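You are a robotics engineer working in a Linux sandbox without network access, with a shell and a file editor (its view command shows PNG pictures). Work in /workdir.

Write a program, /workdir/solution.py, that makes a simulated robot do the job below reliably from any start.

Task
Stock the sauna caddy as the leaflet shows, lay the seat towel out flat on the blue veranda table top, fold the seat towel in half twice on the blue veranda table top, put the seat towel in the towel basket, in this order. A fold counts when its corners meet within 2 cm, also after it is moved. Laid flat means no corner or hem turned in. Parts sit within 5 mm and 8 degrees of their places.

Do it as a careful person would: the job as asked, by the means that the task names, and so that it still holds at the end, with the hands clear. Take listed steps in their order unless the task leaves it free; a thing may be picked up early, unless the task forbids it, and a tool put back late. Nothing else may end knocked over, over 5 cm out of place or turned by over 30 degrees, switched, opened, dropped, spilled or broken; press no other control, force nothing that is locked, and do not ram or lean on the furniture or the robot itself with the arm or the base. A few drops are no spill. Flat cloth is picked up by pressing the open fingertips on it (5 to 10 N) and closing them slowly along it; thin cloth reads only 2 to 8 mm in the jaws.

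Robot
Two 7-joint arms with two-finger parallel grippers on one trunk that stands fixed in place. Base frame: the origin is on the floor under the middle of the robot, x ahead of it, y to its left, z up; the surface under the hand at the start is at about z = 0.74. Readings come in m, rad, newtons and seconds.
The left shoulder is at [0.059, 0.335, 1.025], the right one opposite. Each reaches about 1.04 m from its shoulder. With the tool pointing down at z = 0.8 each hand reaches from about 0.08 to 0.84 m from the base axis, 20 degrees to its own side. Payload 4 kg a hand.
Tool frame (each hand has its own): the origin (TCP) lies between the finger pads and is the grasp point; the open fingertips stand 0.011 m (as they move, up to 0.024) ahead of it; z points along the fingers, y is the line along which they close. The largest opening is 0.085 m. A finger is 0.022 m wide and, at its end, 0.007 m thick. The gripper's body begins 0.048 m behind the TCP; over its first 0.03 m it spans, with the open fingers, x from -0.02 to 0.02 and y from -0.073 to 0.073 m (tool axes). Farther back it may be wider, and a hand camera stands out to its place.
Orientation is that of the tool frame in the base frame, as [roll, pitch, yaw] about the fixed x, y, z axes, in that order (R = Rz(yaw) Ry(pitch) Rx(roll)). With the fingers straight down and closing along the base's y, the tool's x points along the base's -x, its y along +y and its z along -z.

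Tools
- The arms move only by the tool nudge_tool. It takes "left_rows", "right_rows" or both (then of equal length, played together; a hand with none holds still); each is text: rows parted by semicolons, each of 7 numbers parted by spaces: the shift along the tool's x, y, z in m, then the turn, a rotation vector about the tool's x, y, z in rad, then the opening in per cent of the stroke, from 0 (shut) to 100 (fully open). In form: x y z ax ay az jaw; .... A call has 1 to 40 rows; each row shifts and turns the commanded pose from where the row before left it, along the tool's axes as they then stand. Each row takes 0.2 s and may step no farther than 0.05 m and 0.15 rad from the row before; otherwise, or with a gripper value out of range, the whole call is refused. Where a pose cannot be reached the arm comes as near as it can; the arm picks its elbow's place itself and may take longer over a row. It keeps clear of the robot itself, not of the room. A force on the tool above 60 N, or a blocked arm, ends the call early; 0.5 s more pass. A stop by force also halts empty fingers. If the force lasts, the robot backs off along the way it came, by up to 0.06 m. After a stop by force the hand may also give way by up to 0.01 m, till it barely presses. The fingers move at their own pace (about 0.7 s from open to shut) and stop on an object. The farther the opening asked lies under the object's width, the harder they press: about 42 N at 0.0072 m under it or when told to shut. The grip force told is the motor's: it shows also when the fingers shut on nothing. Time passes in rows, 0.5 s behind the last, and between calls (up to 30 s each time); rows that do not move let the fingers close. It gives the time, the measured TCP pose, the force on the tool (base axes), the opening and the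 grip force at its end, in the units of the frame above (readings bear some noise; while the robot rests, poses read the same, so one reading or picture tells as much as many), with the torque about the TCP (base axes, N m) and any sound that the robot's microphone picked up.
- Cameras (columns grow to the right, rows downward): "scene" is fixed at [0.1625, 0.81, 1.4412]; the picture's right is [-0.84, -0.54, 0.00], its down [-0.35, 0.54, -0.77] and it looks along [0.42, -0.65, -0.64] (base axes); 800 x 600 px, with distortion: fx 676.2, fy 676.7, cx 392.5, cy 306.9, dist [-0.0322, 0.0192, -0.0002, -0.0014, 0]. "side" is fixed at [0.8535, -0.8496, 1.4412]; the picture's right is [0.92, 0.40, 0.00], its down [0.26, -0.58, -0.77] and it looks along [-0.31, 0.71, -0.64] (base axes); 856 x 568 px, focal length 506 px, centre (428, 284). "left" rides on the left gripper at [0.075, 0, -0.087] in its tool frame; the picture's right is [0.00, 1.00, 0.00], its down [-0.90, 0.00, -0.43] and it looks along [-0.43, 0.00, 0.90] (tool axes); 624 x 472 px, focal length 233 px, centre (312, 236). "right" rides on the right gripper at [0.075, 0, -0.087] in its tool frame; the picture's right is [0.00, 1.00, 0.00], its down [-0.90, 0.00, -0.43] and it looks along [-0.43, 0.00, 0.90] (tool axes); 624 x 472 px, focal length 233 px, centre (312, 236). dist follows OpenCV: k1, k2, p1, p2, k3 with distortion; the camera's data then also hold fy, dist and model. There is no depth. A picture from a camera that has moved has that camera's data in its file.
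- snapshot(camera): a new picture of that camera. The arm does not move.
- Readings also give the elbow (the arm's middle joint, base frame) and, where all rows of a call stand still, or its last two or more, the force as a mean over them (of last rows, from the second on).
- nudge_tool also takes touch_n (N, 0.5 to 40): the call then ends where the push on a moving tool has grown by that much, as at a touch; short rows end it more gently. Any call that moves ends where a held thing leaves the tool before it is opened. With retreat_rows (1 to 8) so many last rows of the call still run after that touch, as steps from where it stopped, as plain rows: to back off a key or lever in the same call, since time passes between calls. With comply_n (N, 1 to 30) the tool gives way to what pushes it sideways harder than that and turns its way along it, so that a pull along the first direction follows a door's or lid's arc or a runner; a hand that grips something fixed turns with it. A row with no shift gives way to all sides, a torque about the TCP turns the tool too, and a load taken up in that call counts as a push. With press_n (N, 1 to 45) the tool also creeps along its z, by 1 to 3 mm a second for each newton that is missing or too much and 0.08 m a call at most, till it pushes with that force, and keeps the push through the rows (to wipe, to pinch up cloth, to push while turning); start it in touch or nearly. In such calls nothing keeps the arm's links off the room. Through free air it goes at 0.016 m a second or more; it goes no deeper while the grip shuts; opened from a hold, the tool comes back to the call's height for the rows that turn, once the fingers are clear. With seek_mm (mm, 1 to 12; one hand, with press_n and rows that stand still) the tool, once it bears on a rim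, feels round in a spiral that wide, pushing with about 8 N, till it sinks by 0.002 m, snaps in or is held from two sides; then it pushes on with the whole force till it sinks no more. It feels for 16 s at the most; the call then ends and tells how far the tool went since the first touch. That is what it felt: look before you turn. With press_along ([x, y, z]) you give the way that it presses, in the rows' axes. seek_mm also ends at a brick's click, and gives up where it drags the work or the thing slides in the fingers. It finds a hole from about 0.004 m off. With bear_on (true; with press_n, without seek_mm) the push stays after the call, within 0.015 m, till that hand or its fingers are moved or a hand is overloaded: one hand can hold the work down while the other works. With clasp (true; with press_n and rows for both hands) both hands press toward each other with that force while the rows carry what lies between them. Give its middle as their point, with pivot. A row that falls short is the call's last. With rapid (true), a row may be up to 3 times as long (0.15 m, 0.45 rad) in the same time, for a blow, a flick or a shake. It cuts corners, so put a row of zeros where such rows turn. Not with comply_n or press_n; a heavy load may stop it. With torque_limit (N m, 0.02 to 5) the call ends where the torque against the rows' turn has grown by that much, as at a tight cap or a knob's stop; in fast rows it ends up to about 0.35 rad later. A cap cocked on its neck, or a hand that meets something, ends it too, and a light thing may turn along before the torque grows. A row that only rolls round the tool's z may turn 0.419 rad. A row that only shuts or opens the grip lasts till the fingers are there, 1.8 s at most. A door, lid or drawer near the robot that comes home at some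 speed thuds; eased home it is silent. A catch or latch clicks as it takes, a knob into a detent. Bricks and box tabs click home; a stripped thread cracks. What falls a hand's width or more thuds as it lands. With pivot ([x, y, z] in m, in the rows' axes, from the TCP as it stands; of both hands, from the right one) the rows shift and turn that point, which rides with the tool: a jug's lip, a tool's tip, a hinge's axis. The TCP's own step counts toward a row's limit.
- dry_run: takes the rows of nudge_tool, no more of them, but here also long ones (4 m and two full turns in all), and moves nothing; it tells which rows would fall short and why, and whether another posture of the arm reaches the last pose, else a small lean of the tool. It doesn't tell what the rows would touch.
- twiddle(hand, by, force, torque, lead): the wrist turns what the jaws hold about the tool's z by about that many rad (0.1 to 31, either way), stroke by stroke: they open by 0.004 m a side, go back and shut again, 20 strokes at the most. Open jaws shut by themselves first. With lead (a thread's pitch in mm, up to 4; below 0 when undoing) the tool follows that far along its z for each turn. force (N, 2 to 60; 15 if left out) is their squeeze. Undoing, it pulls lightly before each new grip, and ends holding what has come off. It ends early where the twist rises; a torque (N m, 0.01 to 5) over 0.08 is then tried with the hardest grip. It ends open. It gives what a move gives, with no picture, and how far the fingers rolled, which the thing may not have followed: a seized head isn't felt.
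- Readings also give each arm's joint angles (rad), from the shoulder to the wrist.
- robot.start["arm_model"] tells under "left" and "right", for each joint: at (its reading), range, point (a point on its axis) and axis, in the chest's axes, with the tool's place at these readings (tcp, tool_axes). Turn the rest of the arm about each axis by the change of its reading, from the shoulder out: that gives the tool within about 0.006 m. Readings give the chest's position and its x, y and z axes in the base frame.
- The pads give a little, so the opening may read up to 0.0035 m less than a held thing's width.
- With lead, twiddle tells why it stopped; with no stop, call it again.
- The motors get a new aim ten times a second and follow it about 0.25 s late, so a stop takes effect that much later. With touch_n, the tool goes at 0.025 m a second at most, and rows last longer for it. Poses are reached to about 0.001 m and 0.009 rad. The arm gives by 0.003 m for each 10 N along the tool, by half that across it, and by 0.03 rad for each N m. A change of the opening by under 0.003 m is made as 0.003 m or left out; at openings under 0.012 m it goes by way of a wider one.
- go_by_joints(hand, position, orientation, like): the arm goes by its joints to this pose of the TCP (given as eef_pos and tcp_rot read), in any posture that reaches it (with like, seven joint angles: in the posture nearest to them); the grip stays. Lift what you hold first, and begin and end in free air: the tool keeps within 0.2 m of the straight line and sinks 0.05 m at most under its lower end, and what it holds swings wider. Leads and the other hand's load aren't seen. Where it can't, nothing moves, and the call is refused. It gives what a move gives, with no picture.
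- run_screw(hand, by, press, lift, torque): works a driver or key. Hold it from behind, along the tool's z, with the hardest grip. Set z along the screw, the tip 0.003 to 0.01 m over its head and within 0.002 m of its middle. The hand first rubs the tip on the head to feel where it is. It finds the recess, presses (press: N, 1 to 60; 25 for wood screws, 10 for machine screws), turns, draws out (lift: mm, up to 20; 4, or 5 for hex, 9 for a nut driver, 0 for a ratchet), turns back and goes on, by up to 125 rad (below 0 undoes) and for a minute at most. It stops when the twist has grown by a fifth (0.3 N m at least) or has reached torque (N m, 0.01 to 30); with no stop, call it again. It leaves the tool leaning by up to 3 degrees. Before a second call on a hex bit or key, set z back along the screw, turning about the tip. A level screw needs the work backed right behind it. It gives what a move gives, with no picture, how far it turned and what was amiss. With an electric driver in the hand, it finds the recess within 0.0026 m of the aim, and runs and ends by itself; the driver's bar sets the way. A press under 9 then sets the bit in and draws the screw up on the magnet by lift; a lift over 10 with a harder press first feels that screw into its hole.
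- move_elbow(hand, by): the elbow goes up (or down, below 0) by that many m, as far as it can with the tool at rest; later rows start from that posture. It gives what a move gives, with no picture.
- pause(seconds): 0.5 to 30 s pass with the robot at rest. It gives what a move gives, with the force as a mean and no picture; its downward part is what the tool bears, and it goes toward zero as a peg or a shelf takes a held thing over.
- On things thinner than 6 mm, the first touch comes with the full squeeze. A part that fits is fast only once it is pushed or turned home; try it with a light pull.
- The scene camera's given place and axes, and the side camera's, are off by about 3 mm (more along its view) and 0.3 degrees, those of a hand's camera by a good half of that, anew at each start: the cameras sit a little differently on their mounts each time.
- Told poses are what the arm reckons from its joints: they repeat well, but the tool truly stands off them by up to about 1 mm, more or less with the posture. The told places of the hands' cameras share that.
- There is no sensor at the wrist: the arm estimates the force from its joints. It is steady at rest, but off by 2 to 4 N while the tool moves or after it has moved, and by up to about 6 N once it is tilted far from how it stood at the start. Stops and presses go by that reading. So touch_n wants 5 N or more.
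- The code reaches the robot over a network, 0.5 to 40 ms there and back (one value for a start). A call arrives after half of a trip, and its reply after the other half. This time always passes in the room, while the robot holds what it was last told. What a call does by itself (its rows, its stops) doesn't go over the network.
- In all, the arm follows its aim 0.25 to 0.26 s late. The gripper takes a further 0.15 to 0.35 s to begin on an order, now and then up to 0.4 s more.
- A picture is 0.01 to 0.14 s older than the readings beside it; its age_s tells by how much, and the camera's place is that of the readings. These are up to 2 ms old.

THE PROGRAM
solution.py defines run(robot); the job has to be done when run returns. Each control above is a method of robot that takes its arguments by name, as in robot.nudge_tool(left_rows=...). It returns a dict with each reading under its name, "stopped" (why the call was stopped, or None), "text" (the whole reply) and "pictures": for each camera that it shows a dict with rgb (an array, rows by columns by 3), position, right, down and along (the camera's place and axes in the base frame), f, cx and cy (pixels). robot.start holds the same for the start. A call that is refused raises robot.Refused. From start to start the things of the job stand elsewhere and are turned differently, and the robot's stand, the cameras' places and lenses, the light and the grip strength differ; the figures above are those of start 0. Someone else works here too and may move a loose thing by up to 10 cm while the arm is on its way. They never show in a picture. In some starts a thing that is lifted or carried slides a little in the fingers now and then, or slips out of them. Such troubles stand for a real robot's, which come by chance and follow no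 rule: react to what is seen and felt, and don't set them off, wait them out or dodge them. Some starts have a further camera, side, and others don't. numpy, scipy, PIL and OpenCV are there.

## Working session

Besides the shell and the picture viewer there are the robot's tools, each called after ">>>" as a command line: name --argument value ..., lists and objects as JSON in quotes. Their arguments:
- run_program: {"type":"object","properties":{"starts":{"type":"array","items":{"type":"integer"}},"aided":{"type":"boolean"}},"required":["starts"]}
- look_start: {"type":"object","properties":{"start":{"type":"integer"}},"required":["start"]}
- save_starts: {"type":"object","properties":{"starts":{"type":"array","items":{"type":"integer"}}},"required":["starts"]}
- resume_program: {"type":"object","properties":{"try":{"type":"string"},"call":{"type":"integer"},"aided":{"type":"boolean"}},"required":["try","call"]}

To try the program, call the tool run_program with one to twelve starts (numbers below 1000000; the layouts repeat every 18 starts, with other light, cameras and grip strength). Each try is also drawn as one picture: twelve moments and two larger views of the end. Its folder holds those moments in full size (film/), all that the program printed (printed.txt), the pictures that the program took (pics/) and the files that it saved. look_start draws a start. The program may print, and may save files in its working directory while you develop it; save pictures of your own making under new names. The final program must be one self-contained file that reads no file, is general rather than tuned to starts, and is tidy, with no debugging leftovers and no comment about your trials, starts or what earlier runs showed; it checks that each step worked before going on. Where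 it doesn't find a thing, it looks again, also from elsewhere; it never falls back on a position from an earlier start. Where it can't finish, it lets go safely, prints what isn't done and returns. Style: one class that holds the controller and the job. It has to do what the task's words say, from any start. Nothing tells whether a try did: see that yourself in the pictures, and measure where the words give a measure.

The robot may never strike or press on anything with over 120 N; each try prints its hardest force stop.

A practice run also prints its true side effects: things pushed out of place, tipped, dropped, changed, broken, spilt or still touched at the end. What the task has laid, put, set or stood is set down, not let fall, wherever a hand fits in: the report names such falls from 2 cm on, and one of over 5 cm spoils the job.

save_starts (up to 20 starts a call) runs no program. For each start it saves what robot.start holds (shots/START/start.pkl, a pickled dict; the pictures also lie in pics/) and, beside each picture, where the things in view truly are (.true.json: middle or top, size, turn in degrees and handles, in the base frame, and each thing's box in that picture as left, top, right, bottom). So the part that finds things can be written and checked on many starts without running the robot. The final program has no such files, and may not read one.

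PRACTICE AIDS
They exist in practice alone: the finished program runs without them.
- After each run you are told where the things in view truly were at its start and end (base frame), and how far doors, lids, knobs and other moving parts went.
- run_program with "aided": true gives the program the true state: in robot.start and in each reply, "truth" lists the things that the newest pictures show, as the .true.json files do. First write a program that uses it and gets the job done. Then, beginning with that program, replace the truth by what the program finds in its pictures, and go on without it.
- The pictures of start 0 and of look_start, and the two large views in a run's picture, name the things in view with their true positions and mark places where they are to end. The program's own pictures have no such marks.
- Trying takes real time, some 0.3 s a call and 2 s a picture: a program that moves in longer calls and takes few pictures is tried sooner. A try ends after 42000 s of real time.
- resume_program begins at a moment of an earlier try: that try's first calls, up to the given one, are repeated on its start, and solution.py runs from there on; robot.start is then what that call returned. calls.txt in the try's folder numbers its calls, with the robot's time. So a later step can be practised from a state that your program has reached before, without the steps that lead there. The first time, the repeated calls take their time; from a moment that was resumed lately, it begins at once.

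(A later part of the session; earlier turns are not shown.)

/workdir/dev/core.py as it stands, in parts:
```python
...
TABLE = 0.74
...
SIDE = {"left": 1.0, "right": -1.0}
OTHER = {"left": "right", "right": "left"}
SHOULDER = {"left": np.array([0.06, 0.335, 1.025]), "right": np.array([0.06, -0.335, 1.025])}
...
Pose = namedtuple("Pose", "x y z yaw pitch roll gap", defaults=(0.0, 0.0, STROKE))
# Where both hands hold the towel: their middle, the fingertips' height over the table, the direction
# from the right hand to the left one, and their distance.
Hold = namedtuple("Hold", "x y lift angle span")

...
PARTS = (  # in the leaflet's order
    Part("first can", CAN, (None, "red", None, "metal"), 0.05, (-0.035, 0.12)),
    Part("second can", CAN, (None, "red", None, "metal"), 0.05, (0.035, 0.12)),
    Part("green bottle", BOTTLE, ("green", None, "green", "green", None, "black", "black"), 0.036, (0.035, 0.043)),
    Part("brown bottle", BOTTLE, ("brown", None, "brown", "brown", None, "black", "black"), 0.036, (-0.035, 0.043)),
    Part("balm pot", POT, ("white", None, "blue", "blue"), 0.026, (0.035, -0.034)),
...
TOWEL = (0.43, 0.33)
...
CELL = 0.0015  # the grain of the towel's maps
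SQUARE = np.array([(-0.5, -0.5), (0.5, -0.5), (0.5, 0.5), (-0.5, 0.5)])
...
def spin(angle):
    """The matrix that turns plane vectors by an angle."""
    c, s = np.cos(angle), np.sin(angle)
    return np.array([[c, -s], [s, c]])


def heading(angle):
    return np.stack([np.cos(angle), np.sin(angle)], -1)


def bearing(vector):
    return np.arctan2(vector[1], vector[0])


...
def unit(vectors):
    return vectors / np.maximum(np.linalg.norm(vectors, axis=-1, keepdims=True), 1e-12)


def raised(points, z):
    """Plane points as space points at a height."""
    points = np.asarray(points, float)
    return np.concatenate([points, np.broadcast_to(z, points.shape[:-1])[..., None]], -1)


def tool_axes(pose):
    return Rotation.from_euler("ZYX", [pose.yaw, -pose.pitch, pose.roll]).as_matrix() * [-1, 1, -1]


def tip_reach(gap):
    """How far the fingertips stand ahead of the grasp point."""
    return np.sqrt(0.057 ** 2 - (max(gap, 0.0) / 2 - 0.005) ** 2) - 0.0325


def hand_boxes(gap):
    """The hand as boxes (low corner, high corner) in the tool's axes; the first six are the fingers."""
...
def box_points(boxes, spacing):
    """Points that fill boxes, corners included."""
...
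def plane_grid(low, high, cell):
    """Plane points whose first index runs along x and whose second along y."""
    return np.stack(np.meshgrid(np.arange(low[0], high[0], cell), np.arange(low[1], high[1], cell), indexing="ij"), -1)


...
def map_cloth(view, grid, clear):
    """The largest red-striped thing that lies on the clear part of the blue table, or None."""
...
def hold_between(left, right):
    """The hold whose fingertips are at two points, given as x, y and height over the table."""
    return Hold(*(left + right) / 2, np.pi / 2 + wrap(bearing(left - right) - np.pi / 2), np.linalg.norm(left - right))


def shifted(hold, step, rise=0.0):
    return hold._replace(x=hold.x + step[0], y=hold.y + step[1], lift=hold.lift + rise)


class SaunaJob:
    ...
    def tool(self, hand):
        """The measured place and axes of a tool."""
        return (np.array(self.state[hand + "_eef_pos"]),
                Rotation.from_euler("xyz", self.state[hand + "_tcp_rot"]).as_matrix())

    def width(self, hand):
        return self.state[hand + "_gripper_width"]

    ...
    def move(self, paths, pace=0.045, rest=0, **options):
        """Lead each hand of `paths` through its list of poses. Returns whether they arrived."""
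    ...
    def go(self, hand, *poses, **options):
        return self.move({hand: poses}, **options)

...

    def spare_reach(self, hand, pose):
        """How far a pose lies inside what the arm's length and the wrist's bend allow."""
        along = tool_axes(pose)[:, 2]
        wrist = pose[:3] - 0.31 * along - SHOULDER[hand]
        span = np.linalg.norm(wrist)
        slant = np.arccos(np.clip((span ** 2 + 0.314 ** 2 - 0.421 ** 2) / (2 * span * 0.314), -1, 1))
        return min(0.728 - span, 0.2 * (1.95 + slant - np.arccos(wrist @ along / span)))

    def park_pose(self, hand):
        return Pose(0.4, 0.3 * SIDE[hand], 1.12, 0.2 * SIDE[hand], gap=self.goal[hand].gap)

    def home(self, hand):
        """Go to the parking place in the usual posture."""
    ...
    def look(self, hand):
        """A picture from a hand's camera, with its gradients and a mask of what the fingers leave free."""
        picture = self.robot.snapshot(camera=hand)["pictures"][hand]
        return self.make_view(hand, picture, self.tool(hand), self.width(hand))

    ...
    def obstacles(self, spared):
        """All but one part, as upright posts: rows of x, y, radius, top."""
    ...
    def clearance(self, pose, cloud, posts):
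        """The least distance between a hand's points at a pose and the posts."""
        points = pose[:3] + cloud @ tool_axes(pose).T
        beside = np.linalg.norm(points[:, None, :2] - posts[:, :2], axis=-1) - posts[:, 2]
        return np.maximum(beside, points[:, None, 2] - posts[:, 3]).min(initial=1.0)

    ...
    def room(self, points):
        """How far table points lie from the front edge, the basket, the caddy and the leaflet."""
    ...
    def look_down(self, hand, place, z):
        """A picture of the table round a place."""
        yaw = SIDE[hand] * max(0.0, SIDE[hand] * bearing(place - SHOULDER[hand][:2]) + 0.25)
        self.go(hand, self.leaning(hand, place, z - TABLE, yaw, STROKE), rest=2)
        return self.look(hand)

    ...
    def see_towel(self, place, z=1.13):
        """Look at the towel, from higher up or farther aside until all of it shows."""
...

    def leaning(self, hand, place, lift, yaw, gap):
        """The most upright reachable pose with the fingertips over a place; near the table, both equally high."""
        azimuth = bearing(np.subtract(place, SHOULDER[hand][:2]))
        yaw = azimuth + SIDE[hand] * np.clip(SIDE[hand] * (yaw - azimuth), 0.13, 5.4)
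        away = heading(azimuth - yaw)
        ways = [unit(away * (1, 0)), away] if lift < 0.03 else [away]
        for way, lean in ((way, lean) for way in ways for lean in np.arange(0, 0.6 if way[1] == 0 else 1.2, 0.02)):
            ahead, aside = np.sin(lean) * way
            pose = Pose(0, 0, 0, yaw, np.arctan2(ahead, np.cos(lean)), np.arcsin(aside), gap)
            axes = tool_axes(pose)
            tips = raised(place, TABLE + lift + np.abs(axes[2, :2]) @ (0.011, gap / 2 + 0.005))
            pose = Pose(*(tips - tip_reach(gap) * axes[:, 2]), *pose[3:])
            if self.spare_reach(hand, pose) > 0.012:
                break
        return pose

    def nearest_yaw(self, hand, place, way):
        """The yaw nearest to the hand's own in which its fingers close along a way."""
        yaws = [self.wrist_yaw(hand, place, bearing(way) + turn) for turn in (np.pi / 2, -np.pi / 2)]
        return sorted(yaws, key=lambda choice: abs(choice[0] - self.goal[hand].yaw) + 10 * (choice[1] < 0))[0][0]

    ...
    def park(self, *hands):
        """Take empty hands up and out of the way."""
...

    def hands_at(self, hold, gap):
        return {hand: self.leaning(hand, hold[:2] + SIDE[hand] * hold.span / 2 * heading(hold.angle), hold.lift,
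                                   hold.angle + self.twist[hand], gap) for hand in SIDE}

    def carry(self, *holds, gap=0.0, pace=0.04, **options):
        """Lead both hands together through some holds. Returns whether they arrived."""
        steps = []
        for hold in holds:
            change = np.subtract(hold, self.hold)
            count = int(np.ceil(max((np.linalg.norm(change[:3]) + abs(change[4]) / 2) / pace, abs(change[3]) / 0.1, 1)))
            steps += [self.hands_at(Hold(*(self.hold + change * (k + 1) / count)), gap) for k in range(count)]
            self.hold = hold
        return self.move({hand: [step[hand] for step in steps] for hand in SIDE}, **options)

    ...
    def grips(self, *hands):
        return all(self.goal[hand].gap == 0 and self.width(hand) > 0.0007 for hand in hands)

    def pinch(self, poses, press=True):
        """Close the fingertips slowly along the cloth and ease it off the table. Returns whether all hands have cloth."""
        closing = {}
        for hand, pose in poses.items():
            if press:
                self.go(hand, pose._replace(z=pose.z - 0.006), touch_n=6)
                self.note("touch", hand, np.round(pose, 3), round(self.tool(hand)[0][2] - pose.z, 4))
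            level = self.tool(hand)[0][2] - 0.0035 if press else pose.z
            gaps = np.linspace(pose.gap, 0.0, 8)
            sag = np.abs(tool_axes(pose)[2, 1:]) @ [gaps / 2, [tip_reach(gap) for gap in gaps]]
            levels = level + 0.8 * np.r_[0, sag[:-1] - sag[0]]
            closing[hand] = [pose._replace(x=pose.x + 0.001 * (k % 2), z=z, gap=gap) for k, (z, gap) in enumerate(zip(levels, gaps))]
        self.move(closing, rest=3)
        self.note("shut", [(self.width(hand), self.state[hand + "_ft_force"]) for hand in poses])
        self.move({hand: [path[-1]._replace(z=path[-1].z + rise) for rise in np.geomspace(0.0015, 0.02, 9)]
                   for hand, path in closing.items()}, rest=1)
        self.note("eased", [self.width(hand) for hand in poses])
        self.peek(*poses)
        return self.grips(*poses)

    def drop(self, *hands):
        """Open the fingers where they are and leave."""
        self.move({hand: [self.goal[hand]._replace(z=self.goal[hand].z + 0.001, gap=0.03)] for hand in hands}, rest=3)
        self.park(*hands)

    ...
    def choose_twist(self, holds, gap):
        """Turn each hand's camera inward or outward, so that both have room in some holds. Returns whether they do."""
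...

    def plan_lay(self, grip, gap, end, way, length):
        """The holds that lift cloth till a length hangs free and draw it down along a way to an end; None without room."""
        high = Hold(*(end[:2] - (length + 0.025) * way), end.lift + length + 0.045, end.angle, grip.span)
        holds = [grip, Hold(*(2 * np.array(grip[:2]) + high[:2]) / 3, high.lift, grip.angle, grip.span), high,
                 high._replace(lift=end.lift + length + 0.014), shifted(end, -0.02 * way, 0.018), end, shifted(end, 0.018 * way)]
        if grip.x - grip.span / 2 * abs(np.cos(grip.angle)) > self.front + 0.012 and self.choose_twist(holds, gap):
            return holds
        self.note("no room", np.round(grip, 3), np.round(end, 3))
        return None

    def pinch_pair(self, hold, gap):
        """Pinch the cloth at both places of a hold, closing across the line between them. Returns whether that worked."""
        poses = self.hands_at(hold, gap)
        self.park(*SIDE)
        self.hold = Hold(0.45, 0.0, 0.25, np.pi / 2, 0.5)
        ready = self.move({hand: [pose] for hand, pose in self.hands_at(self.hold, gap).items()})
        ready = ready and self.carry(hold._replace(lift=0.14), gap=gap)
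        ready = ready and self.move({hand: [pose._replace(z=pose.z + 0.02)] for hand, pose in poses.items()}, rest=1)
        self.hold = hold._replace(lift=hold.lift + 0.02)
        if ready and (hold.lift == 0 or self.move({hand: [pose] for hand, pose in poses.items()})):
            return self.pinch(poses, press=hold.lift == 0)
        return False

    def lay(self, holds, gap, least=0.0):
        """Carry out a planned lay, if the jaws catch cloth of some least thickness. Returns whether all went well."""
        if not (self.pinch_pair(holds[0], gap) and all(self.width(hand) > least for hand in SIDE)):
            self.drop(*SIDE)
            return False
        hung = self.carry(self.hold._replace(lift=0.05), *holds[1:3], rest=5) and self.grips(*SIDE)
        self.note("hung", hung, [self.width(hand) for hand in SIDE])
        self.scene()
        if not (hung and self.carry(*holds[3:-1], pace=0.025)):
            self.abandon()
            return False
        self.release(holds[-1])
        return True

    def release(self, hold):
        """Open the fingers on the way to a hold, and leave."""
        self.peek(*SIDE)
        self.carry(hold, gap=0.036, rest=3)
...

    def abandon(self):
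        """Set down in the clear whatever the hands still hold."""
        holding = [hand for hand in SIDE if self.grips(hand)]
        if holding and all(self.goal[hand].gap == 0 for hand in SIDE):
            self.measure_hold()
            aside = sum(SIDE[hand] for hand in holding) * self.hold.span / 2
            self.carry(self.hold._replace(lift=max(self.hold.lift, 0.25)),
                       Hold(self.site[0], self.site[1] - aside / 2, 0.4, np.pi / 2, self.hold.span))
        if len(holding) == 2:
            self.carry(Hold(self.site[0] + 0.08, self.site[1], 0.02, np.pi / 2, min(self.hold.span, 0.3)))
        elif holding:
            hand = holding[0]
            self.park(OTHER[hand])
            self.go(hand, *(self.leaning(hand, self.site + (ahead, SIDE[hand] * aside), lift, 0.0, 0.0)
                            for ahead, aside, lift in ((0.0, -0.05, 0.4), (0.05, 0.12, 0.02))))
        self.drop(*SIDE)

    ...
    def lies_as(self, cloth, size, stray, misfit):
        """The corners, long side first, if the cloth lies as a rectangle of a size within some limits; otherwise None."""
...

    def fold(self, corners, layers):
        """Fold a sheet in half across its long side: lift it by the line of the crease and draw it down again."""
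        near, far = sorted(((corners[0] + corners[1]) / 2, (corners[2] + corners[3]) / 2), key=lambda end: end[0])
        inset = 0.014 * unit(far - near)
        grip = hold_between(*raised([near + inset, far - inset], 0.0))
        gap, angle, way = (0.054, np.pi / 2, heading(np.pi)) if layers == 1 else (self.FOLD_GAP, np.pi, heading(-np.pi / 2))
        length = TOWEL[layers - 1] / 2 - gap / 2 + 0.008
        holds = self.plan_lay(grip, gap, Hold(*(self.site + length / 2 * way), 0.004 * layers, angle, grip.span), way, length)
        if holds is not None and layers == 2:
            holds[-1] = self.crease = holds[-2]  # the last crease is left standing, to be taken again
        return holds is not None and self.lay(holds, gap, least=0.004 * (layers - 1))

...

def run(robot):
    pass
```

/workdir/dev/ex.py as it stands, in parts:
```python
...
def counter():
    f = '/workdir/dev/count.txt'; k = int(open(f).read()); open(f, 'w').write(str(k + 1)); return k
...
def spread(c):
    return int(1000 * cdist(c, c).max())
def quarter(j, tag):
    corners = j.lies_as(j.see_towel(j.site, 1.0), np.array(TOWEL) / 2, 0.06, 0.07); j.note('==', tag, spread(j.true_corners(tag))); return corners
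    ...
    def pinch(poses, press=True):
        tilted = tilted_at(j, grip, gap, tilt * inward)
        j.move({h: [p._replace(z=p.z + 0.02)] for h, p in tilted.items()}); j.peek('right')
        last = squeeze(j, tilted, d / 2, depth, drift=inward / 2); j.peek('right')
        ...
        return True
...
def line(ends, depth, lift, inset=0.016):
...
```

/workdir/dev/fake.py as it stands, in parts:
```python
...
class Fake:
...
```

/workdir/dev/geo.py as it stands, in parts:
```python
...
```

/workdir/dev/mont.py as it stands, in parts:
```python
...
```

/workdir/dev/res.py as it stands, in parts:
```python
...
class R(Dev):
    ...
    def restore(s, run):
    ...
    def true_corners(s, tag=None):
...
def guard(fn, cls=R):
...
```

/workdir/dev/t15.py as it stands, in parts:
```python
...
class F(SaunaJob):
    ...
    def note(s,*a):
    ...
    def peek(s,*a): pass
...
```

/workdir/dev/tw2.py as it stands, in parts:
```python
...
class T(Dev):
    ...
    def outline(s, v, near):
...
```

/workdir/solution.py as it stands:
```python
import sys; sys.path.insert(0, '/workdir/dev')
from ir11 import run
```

View /workdir/v/a.png

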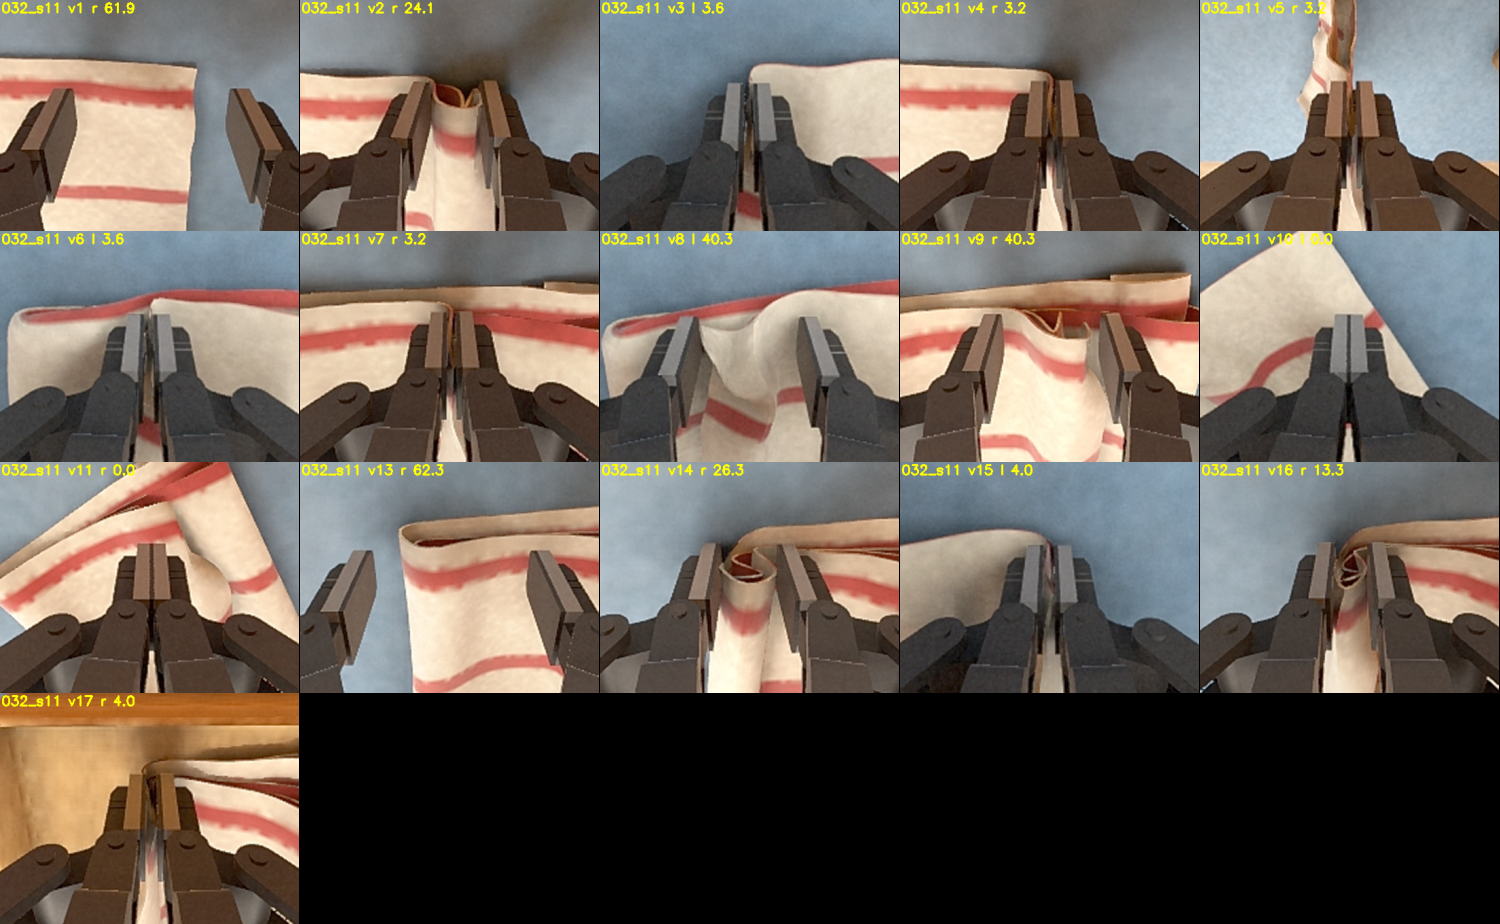

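```bash
cd /workdir
cp dev/core.py dev/core_032.py; python - <<'E'
s=open('/workdir/dev/core.py').read()
def rep(a,b):
    global s
    assert s.count(a)==1,(s.count(a),a); s=s.replace(a,b)
def between(a,b,new):
    global s
    i=s.index(a); k=s.index(b,i); s=s[:i]+new+s[k:]
rep('''# from the right hand to the left one, and their distance.
Hold = namedtuple("Hold", "x y lift angle span")''','''# from the right hand to the left one, their distance, and how far the fingers lean forward across that line.
Hold = namedtuple("Hold", "x y lift angle span tilt", defaults=(0.0,))''')
rep('''def shifted(hold, step, rise=0.0):''','''def forward(hold):
    return heading(hold.angle - np.pi / 2)


def wrist(pose):
    return pose[:3] - 0.31 * tool_axes(pose)[:, 2]


def shifted(hold, step, rise=0.0):''')
between('    def spare_reach(','    def park_pose','''    def spare_reach(self, hand, pose):
        """How far a pose lies inside what the arm's length and the wrist's bend allow."""
        arm = wrist(pose) - SHOULDER[hand]
        span = np.linalg.norm(arm)
        slant = np.arccos(np.clip((span ** 2 + 0.314 ** 2 - 0.421 ** 2) / (2 * span * 0.314), -1, 1))
        return min(0.728 - span, 0.2 * (1.95 + slant - np.arccos(arm @ tool_axes(pose)[:, 2] / span)))

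''')
between('    def leaning(','    def nearest_yaw','''    def leaning(self, hand, place, lift, yaw, gap, tilt=(0.0, 0.0), other=None):
        """The most upright reachable pose with the fingertips over a place, clear of the other arm if its pose is given.

        Near the table both fingertips stay equally high, but for a tilt that is asked."""
        azimuth = bearing(np.subtract(place, SHOULDER[hand][:2]))
        yaw = azimuth + SIDE[hand] * np.clip(SIDE[hand] * (yaw - azimuth), 0.13, 5.4)
        away = heading(azimuth - yaw)
        ways = [unit(away * (1, 0)), away] if lift < 0.03 and gap > 0.037 else [away]
        forearm = None if other is None else np.linspace(SHOULDER[OTHER[hand]], wrist(other), 30)[:, :2]
        for way, lean in ((way, lean) for way in ways for lean in np.arange(0, 0.6 if way[1] == 0 else 1.2, 0.02)):
            ahead, aside = np.sin(lean) * way + tilt @ spin(yaw)
            pose = Pose(0, 0, 0, yaw, np.arcsin(np.clip(ahead / np.sqrt(1 - aside ** 2), -1, 1)), np.arcsin(aside), gap)
            axes = tool_axes(pose)
            tips = raised(place, TABLE + lift + np.abs(axes[2, :2]) @ (0.011, gap / 2 + 0.005))
            pose = Pose(*(tips - tip_reach(gap) * axes[:, 2]), *pose[3:])
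            if self.spare_reach(hand, pose) > 0.012 and (other is None or cdist([wrist(pose)[:2]], forearm).min() > 0.115):
                break
        return pose

''')
between('    def hands_at(','    def carry','''    def hands_at(self, hold, gap):
        places = {hand: hold[:2] + SIDE[hand] * hold.span / 2 * heading(hold.angle) for hand in SIDE}
        poses = {}
        for hand in sorted(SIDE, key=lambda hand: -places[hand][0]):
            poses[hand] = self.leaning(hand, places[hand], hold.lift, hold.angle + self.twist[hand], gap,
                                       hold.tilt * forward(hold), poses.get(OTHER[hand]))
        return {hand: poses[hand] for hand in SIDE}

''')
between('    def pinch(self','    def drop','''    def pinch(self, poses, drift=(0.0, 0.0)):
        """Close the fingertips slowly along the cloth and ease it off the table. Returns whether all hands have cloth.

        With a drift, the hands move that way as they close, so that the fingers on that side stand still."""
        closing = {}
        for hand, pose in poses.items():
            self.go(hand, pose._replace(z=pose.z - 0.006), touch_n=6)
            self.note("touch", hand, np.round(pose, 3), round(self.tool(hand)[0][2] - pose.z, 4))
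            gaps = np.linspace(pose.gap, 0.0, 1 + round(pose.gap / 0.0056))
            late = np.r_[gaps[0], gaps[:-1]]  # the fingers follow a row behind the arm
            sag = np.abs(tool_axes(pose)[2, 1:]) @ [late / 2, [tip_reach(gap) for gap in late]]
            levels = self.tool(hand)[0][2] - 0.0035 + 0.8 * (sag - sag[0])
            places = pose[:2] + np.outer(pose.gap - late, drift) / 2 + np.outer(np.arange(len(gaps)) % 2, 0.001 * heading(pose.yaw))
            closing[hand] = [Pose(*place, z, *pose[3:6], gap) for place, z, gap in zip(places, levels, gaps)]
        self.move(closing, rest=3)
        self.note("shut", [(self.width(hand), self.state[hand + "_ft_force"]) for hand in poses])
        self.move({hand: [path[-1]._replace(z=path[-1].z + rise) for rise in np.geomspace(0.0015, 0.02, 9)]
                   for hand, path in closing.items()}, rest=1)
        self.note("eased", [self.width(hand) for hand in poses])
        self.peek(*poses)
        return self.grips(*poses)

''')
between('    def plan_lay(','    def abandon','''    def plan_lay(self, grip, gap, end, way, length):
        """The holds that lift cloth till a length hangs free and draw it down along a way to an end; None without room."""
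        high = Hold(*(end[:2] - (length + 0.035) * way), end.lift + length + 0.045, end.angle, grip.span)
        holds = [grip, Hold(*(2 * np.array(grip[:2]) + high[:2]) / 3, high.lift, grip.angle, grip.span), high,
                 high._replace(lift=length + 0.012), shifted(high, 0.05 * way)._replace(lift=length - 0.012),
                 shifted(end, -0.02 * way, 0.018), end, shifted(end, 0.018 * way)]
        if grip.x - grip.span / 2 * abs(np.cos(grip.angle)) > self.front + 0.012 and self.choose_twist(holds, gap):
            return holds
        self.note("no room", np.round(grip, 3), np.round(end, 3))
        return None

    def pinch_pair(self, hold, gap, least=0.0007):
        """Pinch the cloth at both places of a hold, closing across the line between them.

        A tilt pins the cloth under the forward or rear fingers. Returns whether both jaws hold the least thickness."""
        poses = self.hands_at(hold, gap)
        drift = np.sign(hold.tilt) * forward(hold)
        self.park(*SIDE)
        self.hold = Hold(0.45, 0.0, 0.25, np.pi / 2, 0.5)
        ready = self.move({hand: [pose] for hand, pose in self.hands_at(self.hold, gap).items()})
        ready = ready and self.carry(hold._replace(lift=0.14), gap=gap)
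        ready = ready and self.move({hand: [pose._replace(z=pose.z + 0.025)] for hand, pose in poses.items()}, rest=1)
        self.hold = shifted(hold, gap / 2 * drift, 0.02)
        return ready and self.pinch(poses, drift) and all(self.width(hand) > least for hand in SIDE)

    def hang(self, *holds):
        """Lift the pinched cloth through some holds and let it come to rest. Returns whether both hands still have it."""
        hung = self.carry(self.hold._replace(lift=0.05), *holds, rest=5) and self.grips(*SIDE)
        self.note("hung", hung, [self.width(hand) for hand in SIDE])
        self.true_corners("hung")
        return hung

    def lay(self, holds, gap, least=0.0007):
        """Carry out a planned lay, if the jaws catch cloth of some least thickness. Returns whether all went well."""
        if not self.pinch_pair(holds[0], gap, least):
            self.drop(*SIDE)
        elif self.hang(*holds[1:4]) and self.carry(*holds[4:-1], pace=self.LANDING):
            self.release(holds[-1])
            return True
        else:
            self.abandon()
        return False

    def release(self, hold):
        """Open the fingers on the way to a hold, and leave."""
        self.peek(*SIDE)
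        self.carry(hold, gap=0.036, rest=3)
        self.carry(hold._replace(lift=0.15), gap=0.036)
        self.park(*SIDE)

''')
between('    def fold(self','def run(robot)','''    def fold_first(self, corners):
        """Fold the flat towel across its long side: lift it by the line of the crease and draw it down again."""
        near, far = sorted(((corners[0] + corners[1]) / 2, (corners[2] + corners[3]) / 2), key=lambda end: end[0])
        inset = 0.014 * unit(far - near)
        grip = hold_between(*raised([near + inset, far - inset], 0.0))
        way, length = heading(np.pi / 2), TOWEL[0] / 2 - 0.02
        holds = self.plan_lay(grip, 0.054, Hold(*(self.site + (length / 2 + 0.01) * way), 0.004, np.pi, grip.span), way, length)
        return holds is not None and self.lay(holds, 0.054, least=0.0017)

    def edge_grip(self, left, right, way, depth, inset, tilt):
        """The hold and the opening that span the cloth from just outside an edge to a depth forward (1) or back (-1)."""
        along = inset * unit(left - right)
        hold = hold_between(*raised([left - along, right + along], 0.0))
        return shifted(hold, way * (depth - 0.012) / 2 * forward(hold))._replace(tilt=way * tilt), depth + 0.012

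    def sight_corner(self, hand, expected, outward):
        """Where a hand's camera shows the corner of the cloth that is expected near a place, or None."""
        view = self.look(hand)
        grid = plane_grid(expected - 0.15, expected + 0.15, CELL)
        cloth = map_cloth(view, grid, self.room(grid).min(-1) > 0.005)
        near = [] if cloth is None else cloth.outline[np.linalg.norm(cloth.outline - expected, axis=1) < 0.045]
        corner = near[np.argmax(near @ outward)] if len(near) else None
        self.note("corner", hand, expected, corner)
        return corner if corner is not None and np.linalg.norm(corner - expected) < 0.038 else None

    def fold_second(self, corners):
        """Fold the halved towel again: hang it by its near edge, lay its lower half away and bring the edge back over it."""
        right, left = sorted(sorted(corners, key=lambda corner: corner[0])[:2], key=lambda corner: corner[1])
        depth, inset, way = self.DEPTH2, 0.014, heading(0.0)
        grip, gap = self.edge_grip(left, right, 1, depth, inset, 0.05)
        length, half = TOWEL[1] - depth + 0.004, TOWEL[1] / 2
        edge = Hold(*(self.site - half / 2 * way), 0.0, np.pi / 2, grip.span)
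        holds = [shifted(edge, ahead * way, lift) for ahead, lift in (
            (-0.03, length + 0.04), (-0.03, length + 0.012), (0.02, length - 0.012), (half + 0.015, length - half), (0.125, 0.085),
            (depth + 0.035, 0.05))]
        if not (self.choose_twist([grip] + holds, gap) and self.pinch_pair(grip, gap, least=0.0029)):
            return self.drop(*SIDE)
        if not (self.hang(*holds[:2]) and self.carry(*holds[2:4], pace=self.LANDING) and self.carry(*holds[4:], pace=0.02, rest=2)):
            return self.abandon()
        self.true_corners("over")
        ends = [edge[:2] + (0.0, SIDE[hand] * (grip.span / 2 + inset)) for hand in SIDE]
        ends = [self.sight_corner(hand, end, unit(np.array([-1.0, SIDE[hand]]))) for hand, end in zip(SIDE, ends)]
        if any(end is None for end in ends):
            return self.abandon()
        edge = hold_between(*raised(ends, 0.0))._replace(span=grip.span)
        way = forward(edge)
        self.carry(shifted(edge, (depth + 0.01) * way, 0.03), shifted(edge, (depth - self.OVER) * way, 0.014), pace=0.02, rest=1)
        self.true_corners("down")
        self.peek(*SIDE)
        self.carry(shifted(self.hold, -0.018 * way), gap=0.036, rest=3)
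        self.true_corners("open")
        self.peek(*SIDE)
        self.carry(self.hold._replace(lift=0.05), gap=0.036)
        for lift in self.SKIMS:
            self.carry(shifted(edge, 0.07 * way, 0.05), rest=1)
            self.carry(shifted(edge, 0.07 * way, lift), shifted(edge, -0.01 * way, lift), shifted(edge, -0.01 * way, 0.05), pace=0.02)
            self.true_corners("skim")
        self.peek(*SIDE)
        self.carry(self.hold._replace(lift=0.15))
        self.park(*SIDE)

    def stow(self, corners):
        """Take the folded towel by its last crease, and lay it in the basket."""
        right, left = sorted(sorted(corners, key=lambda corner: corner[0])[2:], key=lambda corner: corner[1])
        grip, gap = self.edge_grip(left, right, -1, self.DEPTH3, 0.02, 0.07)
        length, way = TOWEL[1] / 2 - self.DEPTH3 + 0.004, heading(self.basket[2] + np.pi / 2)
        edge = Hold(*(self.basket[:2] - TOWEL[1] / 4 * way), 0.005, np.pi + self.basket[2], grip.span)
        holds = [shifted(grip, -0.12 * forward(grip), length + 0.07)._replace(tilt=0.0)]
        holds += [shifted(edge, ahead * way, lift) for ahead, lift in (
            (0.005, length + 0.07), (0.005, length + 0.015), (0.05, length - 0.012), (length - 0.01, 0.025), (length + 0.008, 0.008),
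            (length + 0.022, 0.01))]
        return self.choose_twist([grip] + holds[:1], gap) and self.lay([grip] + holds, gap, least=0.0035)


''')
open('/workdir/dev/core.py','w').write(s)
E
cat > dev/ir12.py <<'E'
from ex import *
def main(j):
    j.restore('012_start11'); k = counter(); v = VARIANTS[k % len(VARIANTS)]
    j.__dict__.update(BASE); j.__dict__.update(v); j.note('VAR', v)
    corners = j.lies_as(j.see_towel(j.site), TOWEL, 0.035, 0.03); j.true_corners('flat')
    if corners is not None: j.fold_first(corners)
    corners = j.lies_as(j.see_towel(j.site, 1.05), (TOWEL[1], TOWEL[0] / 2), 0.03, 0.04); j.true_corners('half')
    j.fold_second(corners)
    j.stow(quarter(j, 'fold'))
    j.note('== stowed', spread(j.true_corners('stowed'))); j.look_down('right', j.basket[:2], 0.98)
BASE = dict(LANDING=0.04, DEPTH2=0.048, OVER=0.008, SKIMS=(0.013,), DEPTH3=0.055)
VARIANTS = [{}]
run = guard(main)
E
sed -i 's/ir11/ir12/' solution.py; cat dev/t15.py | head -40; cat dev/fake.py | head -60
```

```text
"""fake run of the towel stage on recorded cloth maps"""
from t14 import *
from fake import Fake
import itertools, traceback
class F(SaunaJob):
    ROUNDS=7; FOLD_GAP=0.062
    def note(s,*a):
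        if a[0] in('no room',): print('  ',*a)
    def tell(s,t): pass
    def peek(s,*a): pass
    def scene(s): pass
    def see_towel(s,place,z=1.13): return next(s.rounds)
    def map_towel(s,v): return next(s.kites)
    def move(s,paths,**kw):
        old=dict(s.goal); ok=super().move(paths,**kw); who=sys._getframe(1).f_code.co_name+'<'+sys._getframe(2).f_code.co_name
        full={h:[old[h]]+list(paths.get(h,[old[h]]*len(next(iter(paths.values()))))) for h in SIDE}
        fine={h:[Pose(*(np.array(a)+t*(np.array(b)-a))) for a,b in zip(full[h],full[h][1:]) for t in ((1,) if len(full[h])>10 else (0.25,0.5,0.75,1))] for h in SIDE}
        for h in paths:
            p=min(fine[h],key=lambda p:s.spare_reach(h,p))
            if s.spare_reach(h,p)<0.003: print('   reach',h,np.round(p,2),who)
            c=[s.clearance(p,box_points(hand_boxes(p.gap),0.03),s.obstacles(None)) if p.z<1.02 else 1 for p in fine[h]]
            if min(c)<0.002: print('   clear',h,round(min(c),3),np.round(fine[h][np.argmin(c)],2),who)
        a=list(map(s.apart,fine['left'],fine['right'])); k=np.argmin(a)
        if a[k]<0.02: print('   apart',round(a[k],3),who,np.round(fine['left'][k][:6],2),np.round(fine['right'][k][:6],2))
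        return ok
for d in sys.argv[1:]:
    q=Run(d); lg=setup(q); L=[(tag,q.j.map_towel(q.view(int(i)))) for i,tag in re.findall(r'v(\d+) .* T (\w+)',lg) if int(i)<len(q.meta)]
    print(d,[None if c is None else round(c.area/0.1419,2) for t,c in L if t=='round'])
    j=F(Fake()); j.caddy,j.leaflet,j.basket,j.front=q.j.caddy,q.j.leaflet,q.j.basket,q.j.front; j.stocked=list(PARTS)
    j.site=np.array(re.findall(r'site \[(.*?)\]',lg)[-1].split(),float)
    j.rounds=itertools.cycle([c for t,c in L if t=='round']); j.kites=itertools.cycle([c for t,c in L if t=='kite'])
    try:
        j.home('left'); j.home('right'); j.ROUNDS=int(os.environ.get('R',7)); j.spread_towel()
        c=j.site+SQUARE[[1,2,3,0]]*TOWEL[::-1]; j.smooth(c)
        half=(TOWEL[1],TOWEL[0]/2)
        print(j.fold(c,1), j.fold(j.site+SQUARE[[1,2,3,0]]*half[::-1],2), j.stow())
    except Exception: traceback.print_exc()
"""A stand-in robot that follows the rows exactly and shows a recorded picture: finds plain bugs before a real try."""
from rd import *
import types
class Fake:
    class Refused(Exception): pass
    def __init__(s):
        s.start = pickle.load(open('/workdir/shots/0/start.pkl', 'rb')); s.st = {k: v for k, v in s.start.items() if k not in ('pictures',)}
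        s.st.update(stopped=None, text='')
    def nudge_tool(s, **kw):
        n = set()
        for h in SIDE:
            if h + '_rows' in kw:
                p = np.array(s.st[h + '_eef_pos'], float); R = Rotation.from_euler('xyz', s.st[h + '_tcp_rot'])
                rows = np.array([r.split() for r in kw[h + '_rows'].split(';')], float); n.add(len(rows)); assert len(rows) <= 40
                for r in rows:
                    assert np.linalg.norm(r[:3]) <= 0.05 and np.linalg.norm(r[3:6]) <= 0.15, r
                    p = p + R.apply(r[:3]); R = R * Rotation.from_rotvec(r[3:6])
                s.st.update({h + '_eef_pos': list(p), h + '_tcp_rot': list(R.as_euler('xyz')), h + '_gripper_width': max(0.005, r[6] * 0.00085)})
        assert len(n) == 1
        return dict(s.st)
    def go_by_joints(s, hand, position, orientation, like):
        s.st.update({hand + '_eef_pos': position, hand + '_tcp_rot': orientation}); return dict(s.st)
    def pause(s, **kw): return dict(s.st)
    def snapshot(s, camera):
        return dict(s.st, pictures={camera: s.start['pictures'][camera]})
```

```bash
cd /workdir; sed -i 's/return self.choose_twist(\[grip\] + holds\[:1\], gap) and/return self.choose_twist([grip] + holds, 0.036) and/' dev/core.py; cat > dev/t18.py <<'E'
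"""fake run of folds and stow on the recorded layouts"""
from rd import *
import re, traceback
from fake import Fake
f = lambda t: np.array(t.split(), float)
class F(SaunaJob):
    LANDING=0.04; DEPTH2=0.048; OVER=0.008; SKIMS=(0.013,); DEPTH3=0.055
    def note(s,*a):
        if a[0] in('no room',): print('  ',*a)
    def tell(s,t): pass
    def true_corners(s,t): pass
    def peek(s,*a): pass
    def scene(s): pass
    def sight_corner(s,h,e,o): return e
    def move(s,paths,**kw):
        old=dict(s.goal); ok=super().move(paths,**kw); who=sys._getframe(2).f_code.co_name+'<'+sys._getframe(3).f_code.co_name
        full={h:[old[h]]+list(paths.get(h,[old[h]]*len(next(iter(paths.values()))))) for h in SIDE}
        fine={h:[Pose(*(np.array(a)+t*(np.array(b)-a))) for a,b in zip(full[h],full[h][1:]) for t in ((1,) if len(full[h])>10 else (0.25,0.5,0.75,1))] for h in SIDE}
        for h in paths:
            p=min(fine[h],key=lambda p:s.spare_reach(h,p))
            if s.spare_reach(h,p)<0.003: print('   reach',h,np.round(p,2),who)
            c=[s.clearance(p,box_points(hand_boxes(p.gap),0.03),s.obstacles(None)) if p.z<1.02 else 1 for p in fine[h]]
            if min(c)<0.002: print('   clear',h,round(min(c),3),np.round(fine[h][np.argmin(c)],2),who)
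            s.lean[h]=max(s.lean[h],*[np.hypot(p.pitch,p.roll) for p in fine[h] if p.z<0.8],0)
        a=list(map(s.apart,fine['left'],fine['right'])); k=np.argmin(a)
        if a[k]<0.015: print('   apart',round(a[k],3),who,np.round(fine['left'][k][:6],2),np.round(fine['right'][k][:6],2))
        return ok
for d in sorted(glob.glob('/workdir/runs/012*')):
    log=open(d+'/log.txt').read(); j=F(Fake())
    j.caddy=f(re.findall(r'calibrated \[(.*?)\]', log)[-1]); j.leaflet = f(re.findall(r'leaflet \[(.*?)\]', log)[-1]); j.basket = f(re.findall(r'basket \[(.*?)\]', log)[-1])
    j.front = float(re.findall(r'front ([\d.]+)', log)[-1]); j.site = f(re.findall(r'site \[(.*?)\]', log)[-1]); j.stocked=list(PARTS)
    out=[]
    try:
        j.lean={h:0 for h in SIDE}; j.home('left'); j.home('right')
        for step,size in ((j.fold_first,TOWEL[::-1]),(j.fold_second,(TOWEL[1],TOWEL[0]/2)),(j.stow,(TOWEL[1]/2,TOWEL[0]/2))):
            j.lean={h:0 for h in SIDE}; r=step(j.site+SQUARE[[1,2,3,0]]*size); out.append((r,[round(j.twist[h]/np.pi) for h in SIDE],[round(float(v),2) for v in j.lean.values()]))
    except Exception: traceback.print_exc()
    print(d[-7:],j.site,out)
E
cd /tmp; python /workdir/dev/t18.py 2>&1 | cut -c1-200
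```

```text
Traceback (most recent call last):
  File "/workdir/dev/t18.py", line 36, in <module>
    j.lean={h:0 for h in SIDE}; r=step(j.site+SQUARE[[1,2,3,0]]*size); out.append((r,[round(j.twist[h]/np.pi) for h in SIDE],[round(float(v),2) for v in j.lean.values()]))
                                  ~~~~^^^^^^^^^^^^^^^^^^^^^^^^^^^^^^^
  File "/workdir/dev/core.py", line 1349, in fold_second
    edge = hold_between(*raised(ends, 0.0))._replace(span=grip.span)
           ~~~~~~~~~~~~^^^^^^^^^^^^^^^^^^^^
  File "/workdir/dev/core.py", line 503, in hold_between
    return Hold(*(left + right) / 2, np.pi / 2 + wrap(bearing(left - right) - np.pi / 2), np.linalg.norm(left - right))
TypeError: Hold.__new__() takes from 6 to 7 positional arguments but 8 were given
Traceback (most recent call last):
  File "/workdir/dev/t18.py", line 36, in <module>
    j.lean={h:0 for h in SIDE}; r=step(j.site+SQUARE[[1,2,3,0]]*size); out.append((r,[round(j.twist[h]/np.pi) for h in SIDE],[round(float(v),2) for v in j.lean.values()]))
                                  ~~~~^^^^^^^^^^^^^^^^^^^^^^^^^^^^^^^
  File "/workdir/dev/core.py", line 1349, in fold_second
    edge = hold_between(*raised(ends, 0.0))._replace(span=grip.span)
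           ~~~~~~~~~~~~^^^^^^^^^^^^^^^^^^^^
  File "/workdir/dev/core.py", line 503, in hold_between
    return Hold(*(left + right) / 2, np.pi / 2 + wrap(bearing(left - right) - np.pi / 2), np.linalg.norm(left - right))
TypeError: Hold.__new__() takes from 6 to 7 positional arguments but 8 were given
Traceback (most recent call last):
  File "/workdir/dev/t18.py", line 36, in <module>
    j.lean={h:0 for h in SIDE}; r=step(j.site+SQUARE[[1,2,3,0]]*size); out.append((r,[round(j.twist[h]/np.pi) for h in SIDE],[round(float(v),2) for v in j.lean.values()]))
                                  ~~~~^^^^^^^^^^^^^^^^^^^^^^^^^^^^^^^
  File "/workdir/dev/core.py", line 1349, in fold_second
    edge = hold_between(*raised(ends, 0.0))._replace(span=grip.span)
           ~~~~~~~~~~~~^^^^^^^^^^^^^^^^^^^^
  File "/workdir/dev/core.py", line 503, in hold_between
    return Hold(*(left + right) / 2, np.pi / 2 + wrap(bearing(left - right) - np.pi / 2), np.linalg.norm(left - right))
TypeError: Hold.__new__() takes from 6 to 7 positional arguments but 8 were given
Traceback (most recent call last):
  File "/workdir/dev/t18.py", line 36, in <module>
    j.lean={h:0 for h in SIDE}; r=step(j.site+SQUARE[[1,2,3,0]]*size); out.append((r,[round(j.twist[h]/np.pi) for h in SIDE],[round(float(v),2) for v in j.lean.values()]))
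                                  ~~~~^^^^^^^^^^^^^^^^^^^^^^^^^^^^^^^
  File "/workdir/dev/core.py", line 1349, in fold_second
    edge = hold_between(*raised(ends, 0.0))._replace(span=grip.span)
           ~~~~~~~~~~~~^^^^^^^^^^^^^^^^^^^^
  File "/workdir/dev/core.py", line 503, in hold_between
    return Hold(*(left + right) / 2, np.pi / 2 + wrap(bearing(left - right) - np.pi / 2), np.linalg.norm(left - right))
TypeError: Hold.__new__() takes from 6 to 7 positional arguments but 8 were given
Traceback (most recent call last):
  File "/workdir/dev/t18.py", line 36, in <module>
    j.lean={h:0 for h in SIDE}; r=step(j.site+SQUARE[[1,2,3,0]]*size); out.append((r,[round(j.twist[h]/np.pi) for h in SIDE],[round(float(v),2) for v in j.lean.values()]))
                                  ~~~~^^^^^^^^^^^^^^^^^^^^^^^^^^^^^^^
  File "/workdir/dev/core.py", line 1349, in fold_second
    edge = hold_between(*raised(ends, 0.0))._replace(span=grip.span)
           ~~~~~~~~~~~~^^^^^^^^^^^^^^^^^^^^
  File "/workdir/dev/core.py", line 503, in hold_between
    return Hold(*(left + right) / 2, np.pi / 2 + wrap(bearing(left - right) - np.pi / 2), np.linalg.norm(left - right))
TypeError: Hold.__new__() takes from 6 to 7 positional arguments but 8 were given
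Traceback (most recent call last):
  File "/workdir/dev/t18.py", line 36, in <module>
    j.lean={h:0 for h in SIDE}; r=step(j.site+SQUARE[[1,2,3,0]]*size); out.append((r,[round(j.twist[h]/np.pi) for h in SIDE],[round(float(v),2) for v in j.lean.values()]))
                                  ~~~~^^^^^^^^^^^^^^^^^^^^^^^^^^^^^^^
  File "/workdir/dev/core.py", line 1349, in fold_second
    edge = hold_between(*raised(ends, 0.0))._replace(span=grip.span)
           ~~~~~~~~~~~~^^^^^^^^^^^^^^^^^^^^
  File "/workdir/dev/core.py", line 503, in hold_between
    return Hold(*(left + right) / 2, np.pi / 2 + wrap(bearing(left - right) - np.pi / 2), np.linalg.norm(left - right))
TypeError: Hold.__new__() takes from 6 to 7 positional arguments but 8 were given
Traceback (most recent call last):
  File "/workdir/dev/t18.py", line 36, in <module>
    j.lean={h:0 for h in SIDE}; r=step(j.site+SQUARE[[1,2,3,0]]*size); out.append((r,[round(j.twist[h]/np.pi) for h in SIDE],[round(float(v),2) for v in j.lean.values()]))
                                  ~~~~^^^^^^^^^^^^^^^^^^^^^^^^^^^^^^^
  File "/workdir/dev/core.py", line 1349, in fold_second
    edge = hold_between(*raised(ends, 0.0))._replace(span=grip.span)
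           ~~~~~~~~~~~~^^^^^^^^^^^^^^^^^^^^
  File "/workdir/dev/core.py", line 503, in hold_between
    return Hold(*(left + right) / 2, np.pi / 2 + wrap(bearing(left - right) - np.pi / 2), np.linalg.norm(left - right))
TypeError: Hold.__new__() takes from 6 to 7 positional arguments but 8 were given
Traceback (most recent call last):
  File "/workdir/dev/t18.py", line 36, in <module>
    j.lean={h:0 for h in SIDE}; r=step(j.site+SQUARE[[1,2,3,0]]*size); out.append((r,[round(j.twist[h]/np.pi) for h in SIDE],[round(float(v),2) for v in j.lean.values()]))
                                  ~~~~^^^^^^^^^^^^^^^^^^^^^^^^^^^^^^^
  File "/workdir/dev/core.py", line 1349, in fold_second
    edge = hold_between(*raised(ends, 0.0))._replace(span=grip.span)
           ~~~~~~~~~~~~^^^^^^^^^^^^^^^^^^^^
  File "/workdir/dev/core.py", line 503, in hold_between
    return Hold(*(left + right) / 2, np.pi / 2 + wrap(bearing(left - right) - np.pi / 2), np.linalg.norm(left - right))
TypeError: Hold.__new__() takes from 6 to 7 positional arguments but 8 were given
Traceback (most recent call last):
  File "/workdir/dev/t18.py", line 36, in <module>
    j.lean={h:0 for h in SIDE}; r=step(j.site+SQUARE[[1,2,3,0]]*size); out.append((r,[round(j.twist[h]/np.pi) for h in SIDE],[round(float(v),2) for v in j.lean.values()]))
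                                  ~~~~^^^^^^^^^^^^^^^^^^^^^^^^^^^^^^^
  File "/workdir/dev/core.py", line 1349, in fold_second
    edge = hold_between(*raised(ends, 0.0))._replace(span=grip.span)
           ~~~~~~~~~~~~^^^^^^^^^^^^^^^^^^^^
  File "/workdir/dev/core.py", line 503, in hold_between
    return Hold(*(left + right) / 2, np.pi / 2 + wrap(bearing(left - right) - np.pi / 2), np.linalg.norm(left - right))
TypeError: Hold.__new__() takes from 6 to 7 positional arguments but 8 were given
Traceback (most recent call last):
  File "/workdir/dev/t18.py", line 36, in <module>
    j.lean={h:0 for h in SIDE}; r=step(j.site+SQUARE[[1,2,3,0]]*size); out.append((r,[round(j.twist[h]/np.pi) for h in SIDE],[round(float(v),2) for v in j.lean.values()]))
                                  ~~~~^^^^^^^^^^^^^^^^^^^^^^^^^^^^^^^
  File "/workdir/dev/core.py", line 1349, in fold_second
    edge = hold_between(*raised(ends, 0.0))._replace(span=grip.span)
           ~~~~~~~~~~~~^^^^^^^^^^^^^^^^^^^^
  File "/workdir/dev/core.py", line 503, in hold_between
    return Hold(*(left + right) / 2, np.pi / 2 + wrap(bearing(left - right) - np.pi / 2), np.linalg.norm(left - right))
TypeError: Hold.__new__() takes from 6 to 7 positional arguments but 8 were given
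Traceback (most recent call last):
  File "/workdir/dev/t18.py", line 36, in <module>
    j.lean={h:0 for h in SIDE}; r=step(j.site+SQUARE[[1,2,3,0]]*size); out.append((r,[round(j.twist[h]/np.pi) for h in SIDE],[round(float(v),2) for v in j.lean.values()]))
                                  ~~~~^^^^^^^^^^^^^^^^^^^^^^^^^^^^^^^
  File "/workdir/dev/core.py", line 1349, in fold_second
    edge = hold_between(*raised(ends, 0.0))._replace(span=grip.span)
           ~~~~~~~~~~~~^^^^^^^^^^^^^^^^^^^^
  File "/workdir/dev/core.py", line 503, in hold_between
    return Hold(*(left + right) / 2, np.pi / 2 + wrap(bearing(left - right) - np.pi / 2), np.linalg.norm(left - right))
TypeError: Hold.__new__() takes from 6 to 7 positional arguments but 8 were given
Traceback (most recent call last):
  File "/workdir/dev/t18.py", line 36, in <module>
    j.lean={h:0 for h in SIDE}; r=step(j.site+SQUARE[[1,2,3,0]]*size); out.append((r,[round(j.twist[h]/np.pi) for h in SIDE],[round(float(v),2) for v in j.lean.values()]))
                                  ~~~~^^^^^^^^^^^^^^^^^^^^^^^^^^^^^^^
  File "/workdir/dev/core.py", line 1349, in fold_second
    edge = hold_between(*raised(ends, 0.0))._replace(span=grip.span)
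           ~~~~~~~~~~~~^^^^^^^^^^^^^^^^^^^^
  File "/workdir/dev/core.py", line 503, in hold_between
    return Hold(*(left + right) / 2, np.pi / 2 + wrap(bearing(left - right) - np.pi / 2), np.linalg.norm(left - right))
TypeError: Hold.__new__() takes from 6 to 7 positional arguments but 8 were given
start10 [0.49 0.11] [(True, [-1, -1], [0.0, 0.32])]
start11 [0.49  0.025] [(True, [-1, -1], [0.0, 0.16])]
start12 [0.485 0.015] [(True, [-1, -1], [0.0, 0.12])]
start13 [ 0.48  -0.025] [(True, [-1, -1], [0.0, 0.04])]
start14 [0.48 0.11] [(True, [-1, -1], [0.0, 0.3])]
start15 [ 0.565 -0.01 ] [(True, [-1, -1], [0.0, 0.26])]
start16 [0.44  0.015] [(True, [-1, -1], [0.0, 0.02])]
start17 [0.48  0.135] [(True, [-1, -1], [0.0, 0.35])]
_start6 [0.445 0.04 ] [(True, [-1, -1], [0.0, 0.08])]
_start7 [0.46 0.02] [(True, [-1, -1], [0.0, 0.08])]
_start8 [0.48  0.005] [(True, [-1, -1], [0.0, 0.08])]
_start9 [0.505 0.03 ] [(True, [-1, -1], [0.0, 0.2])]
```

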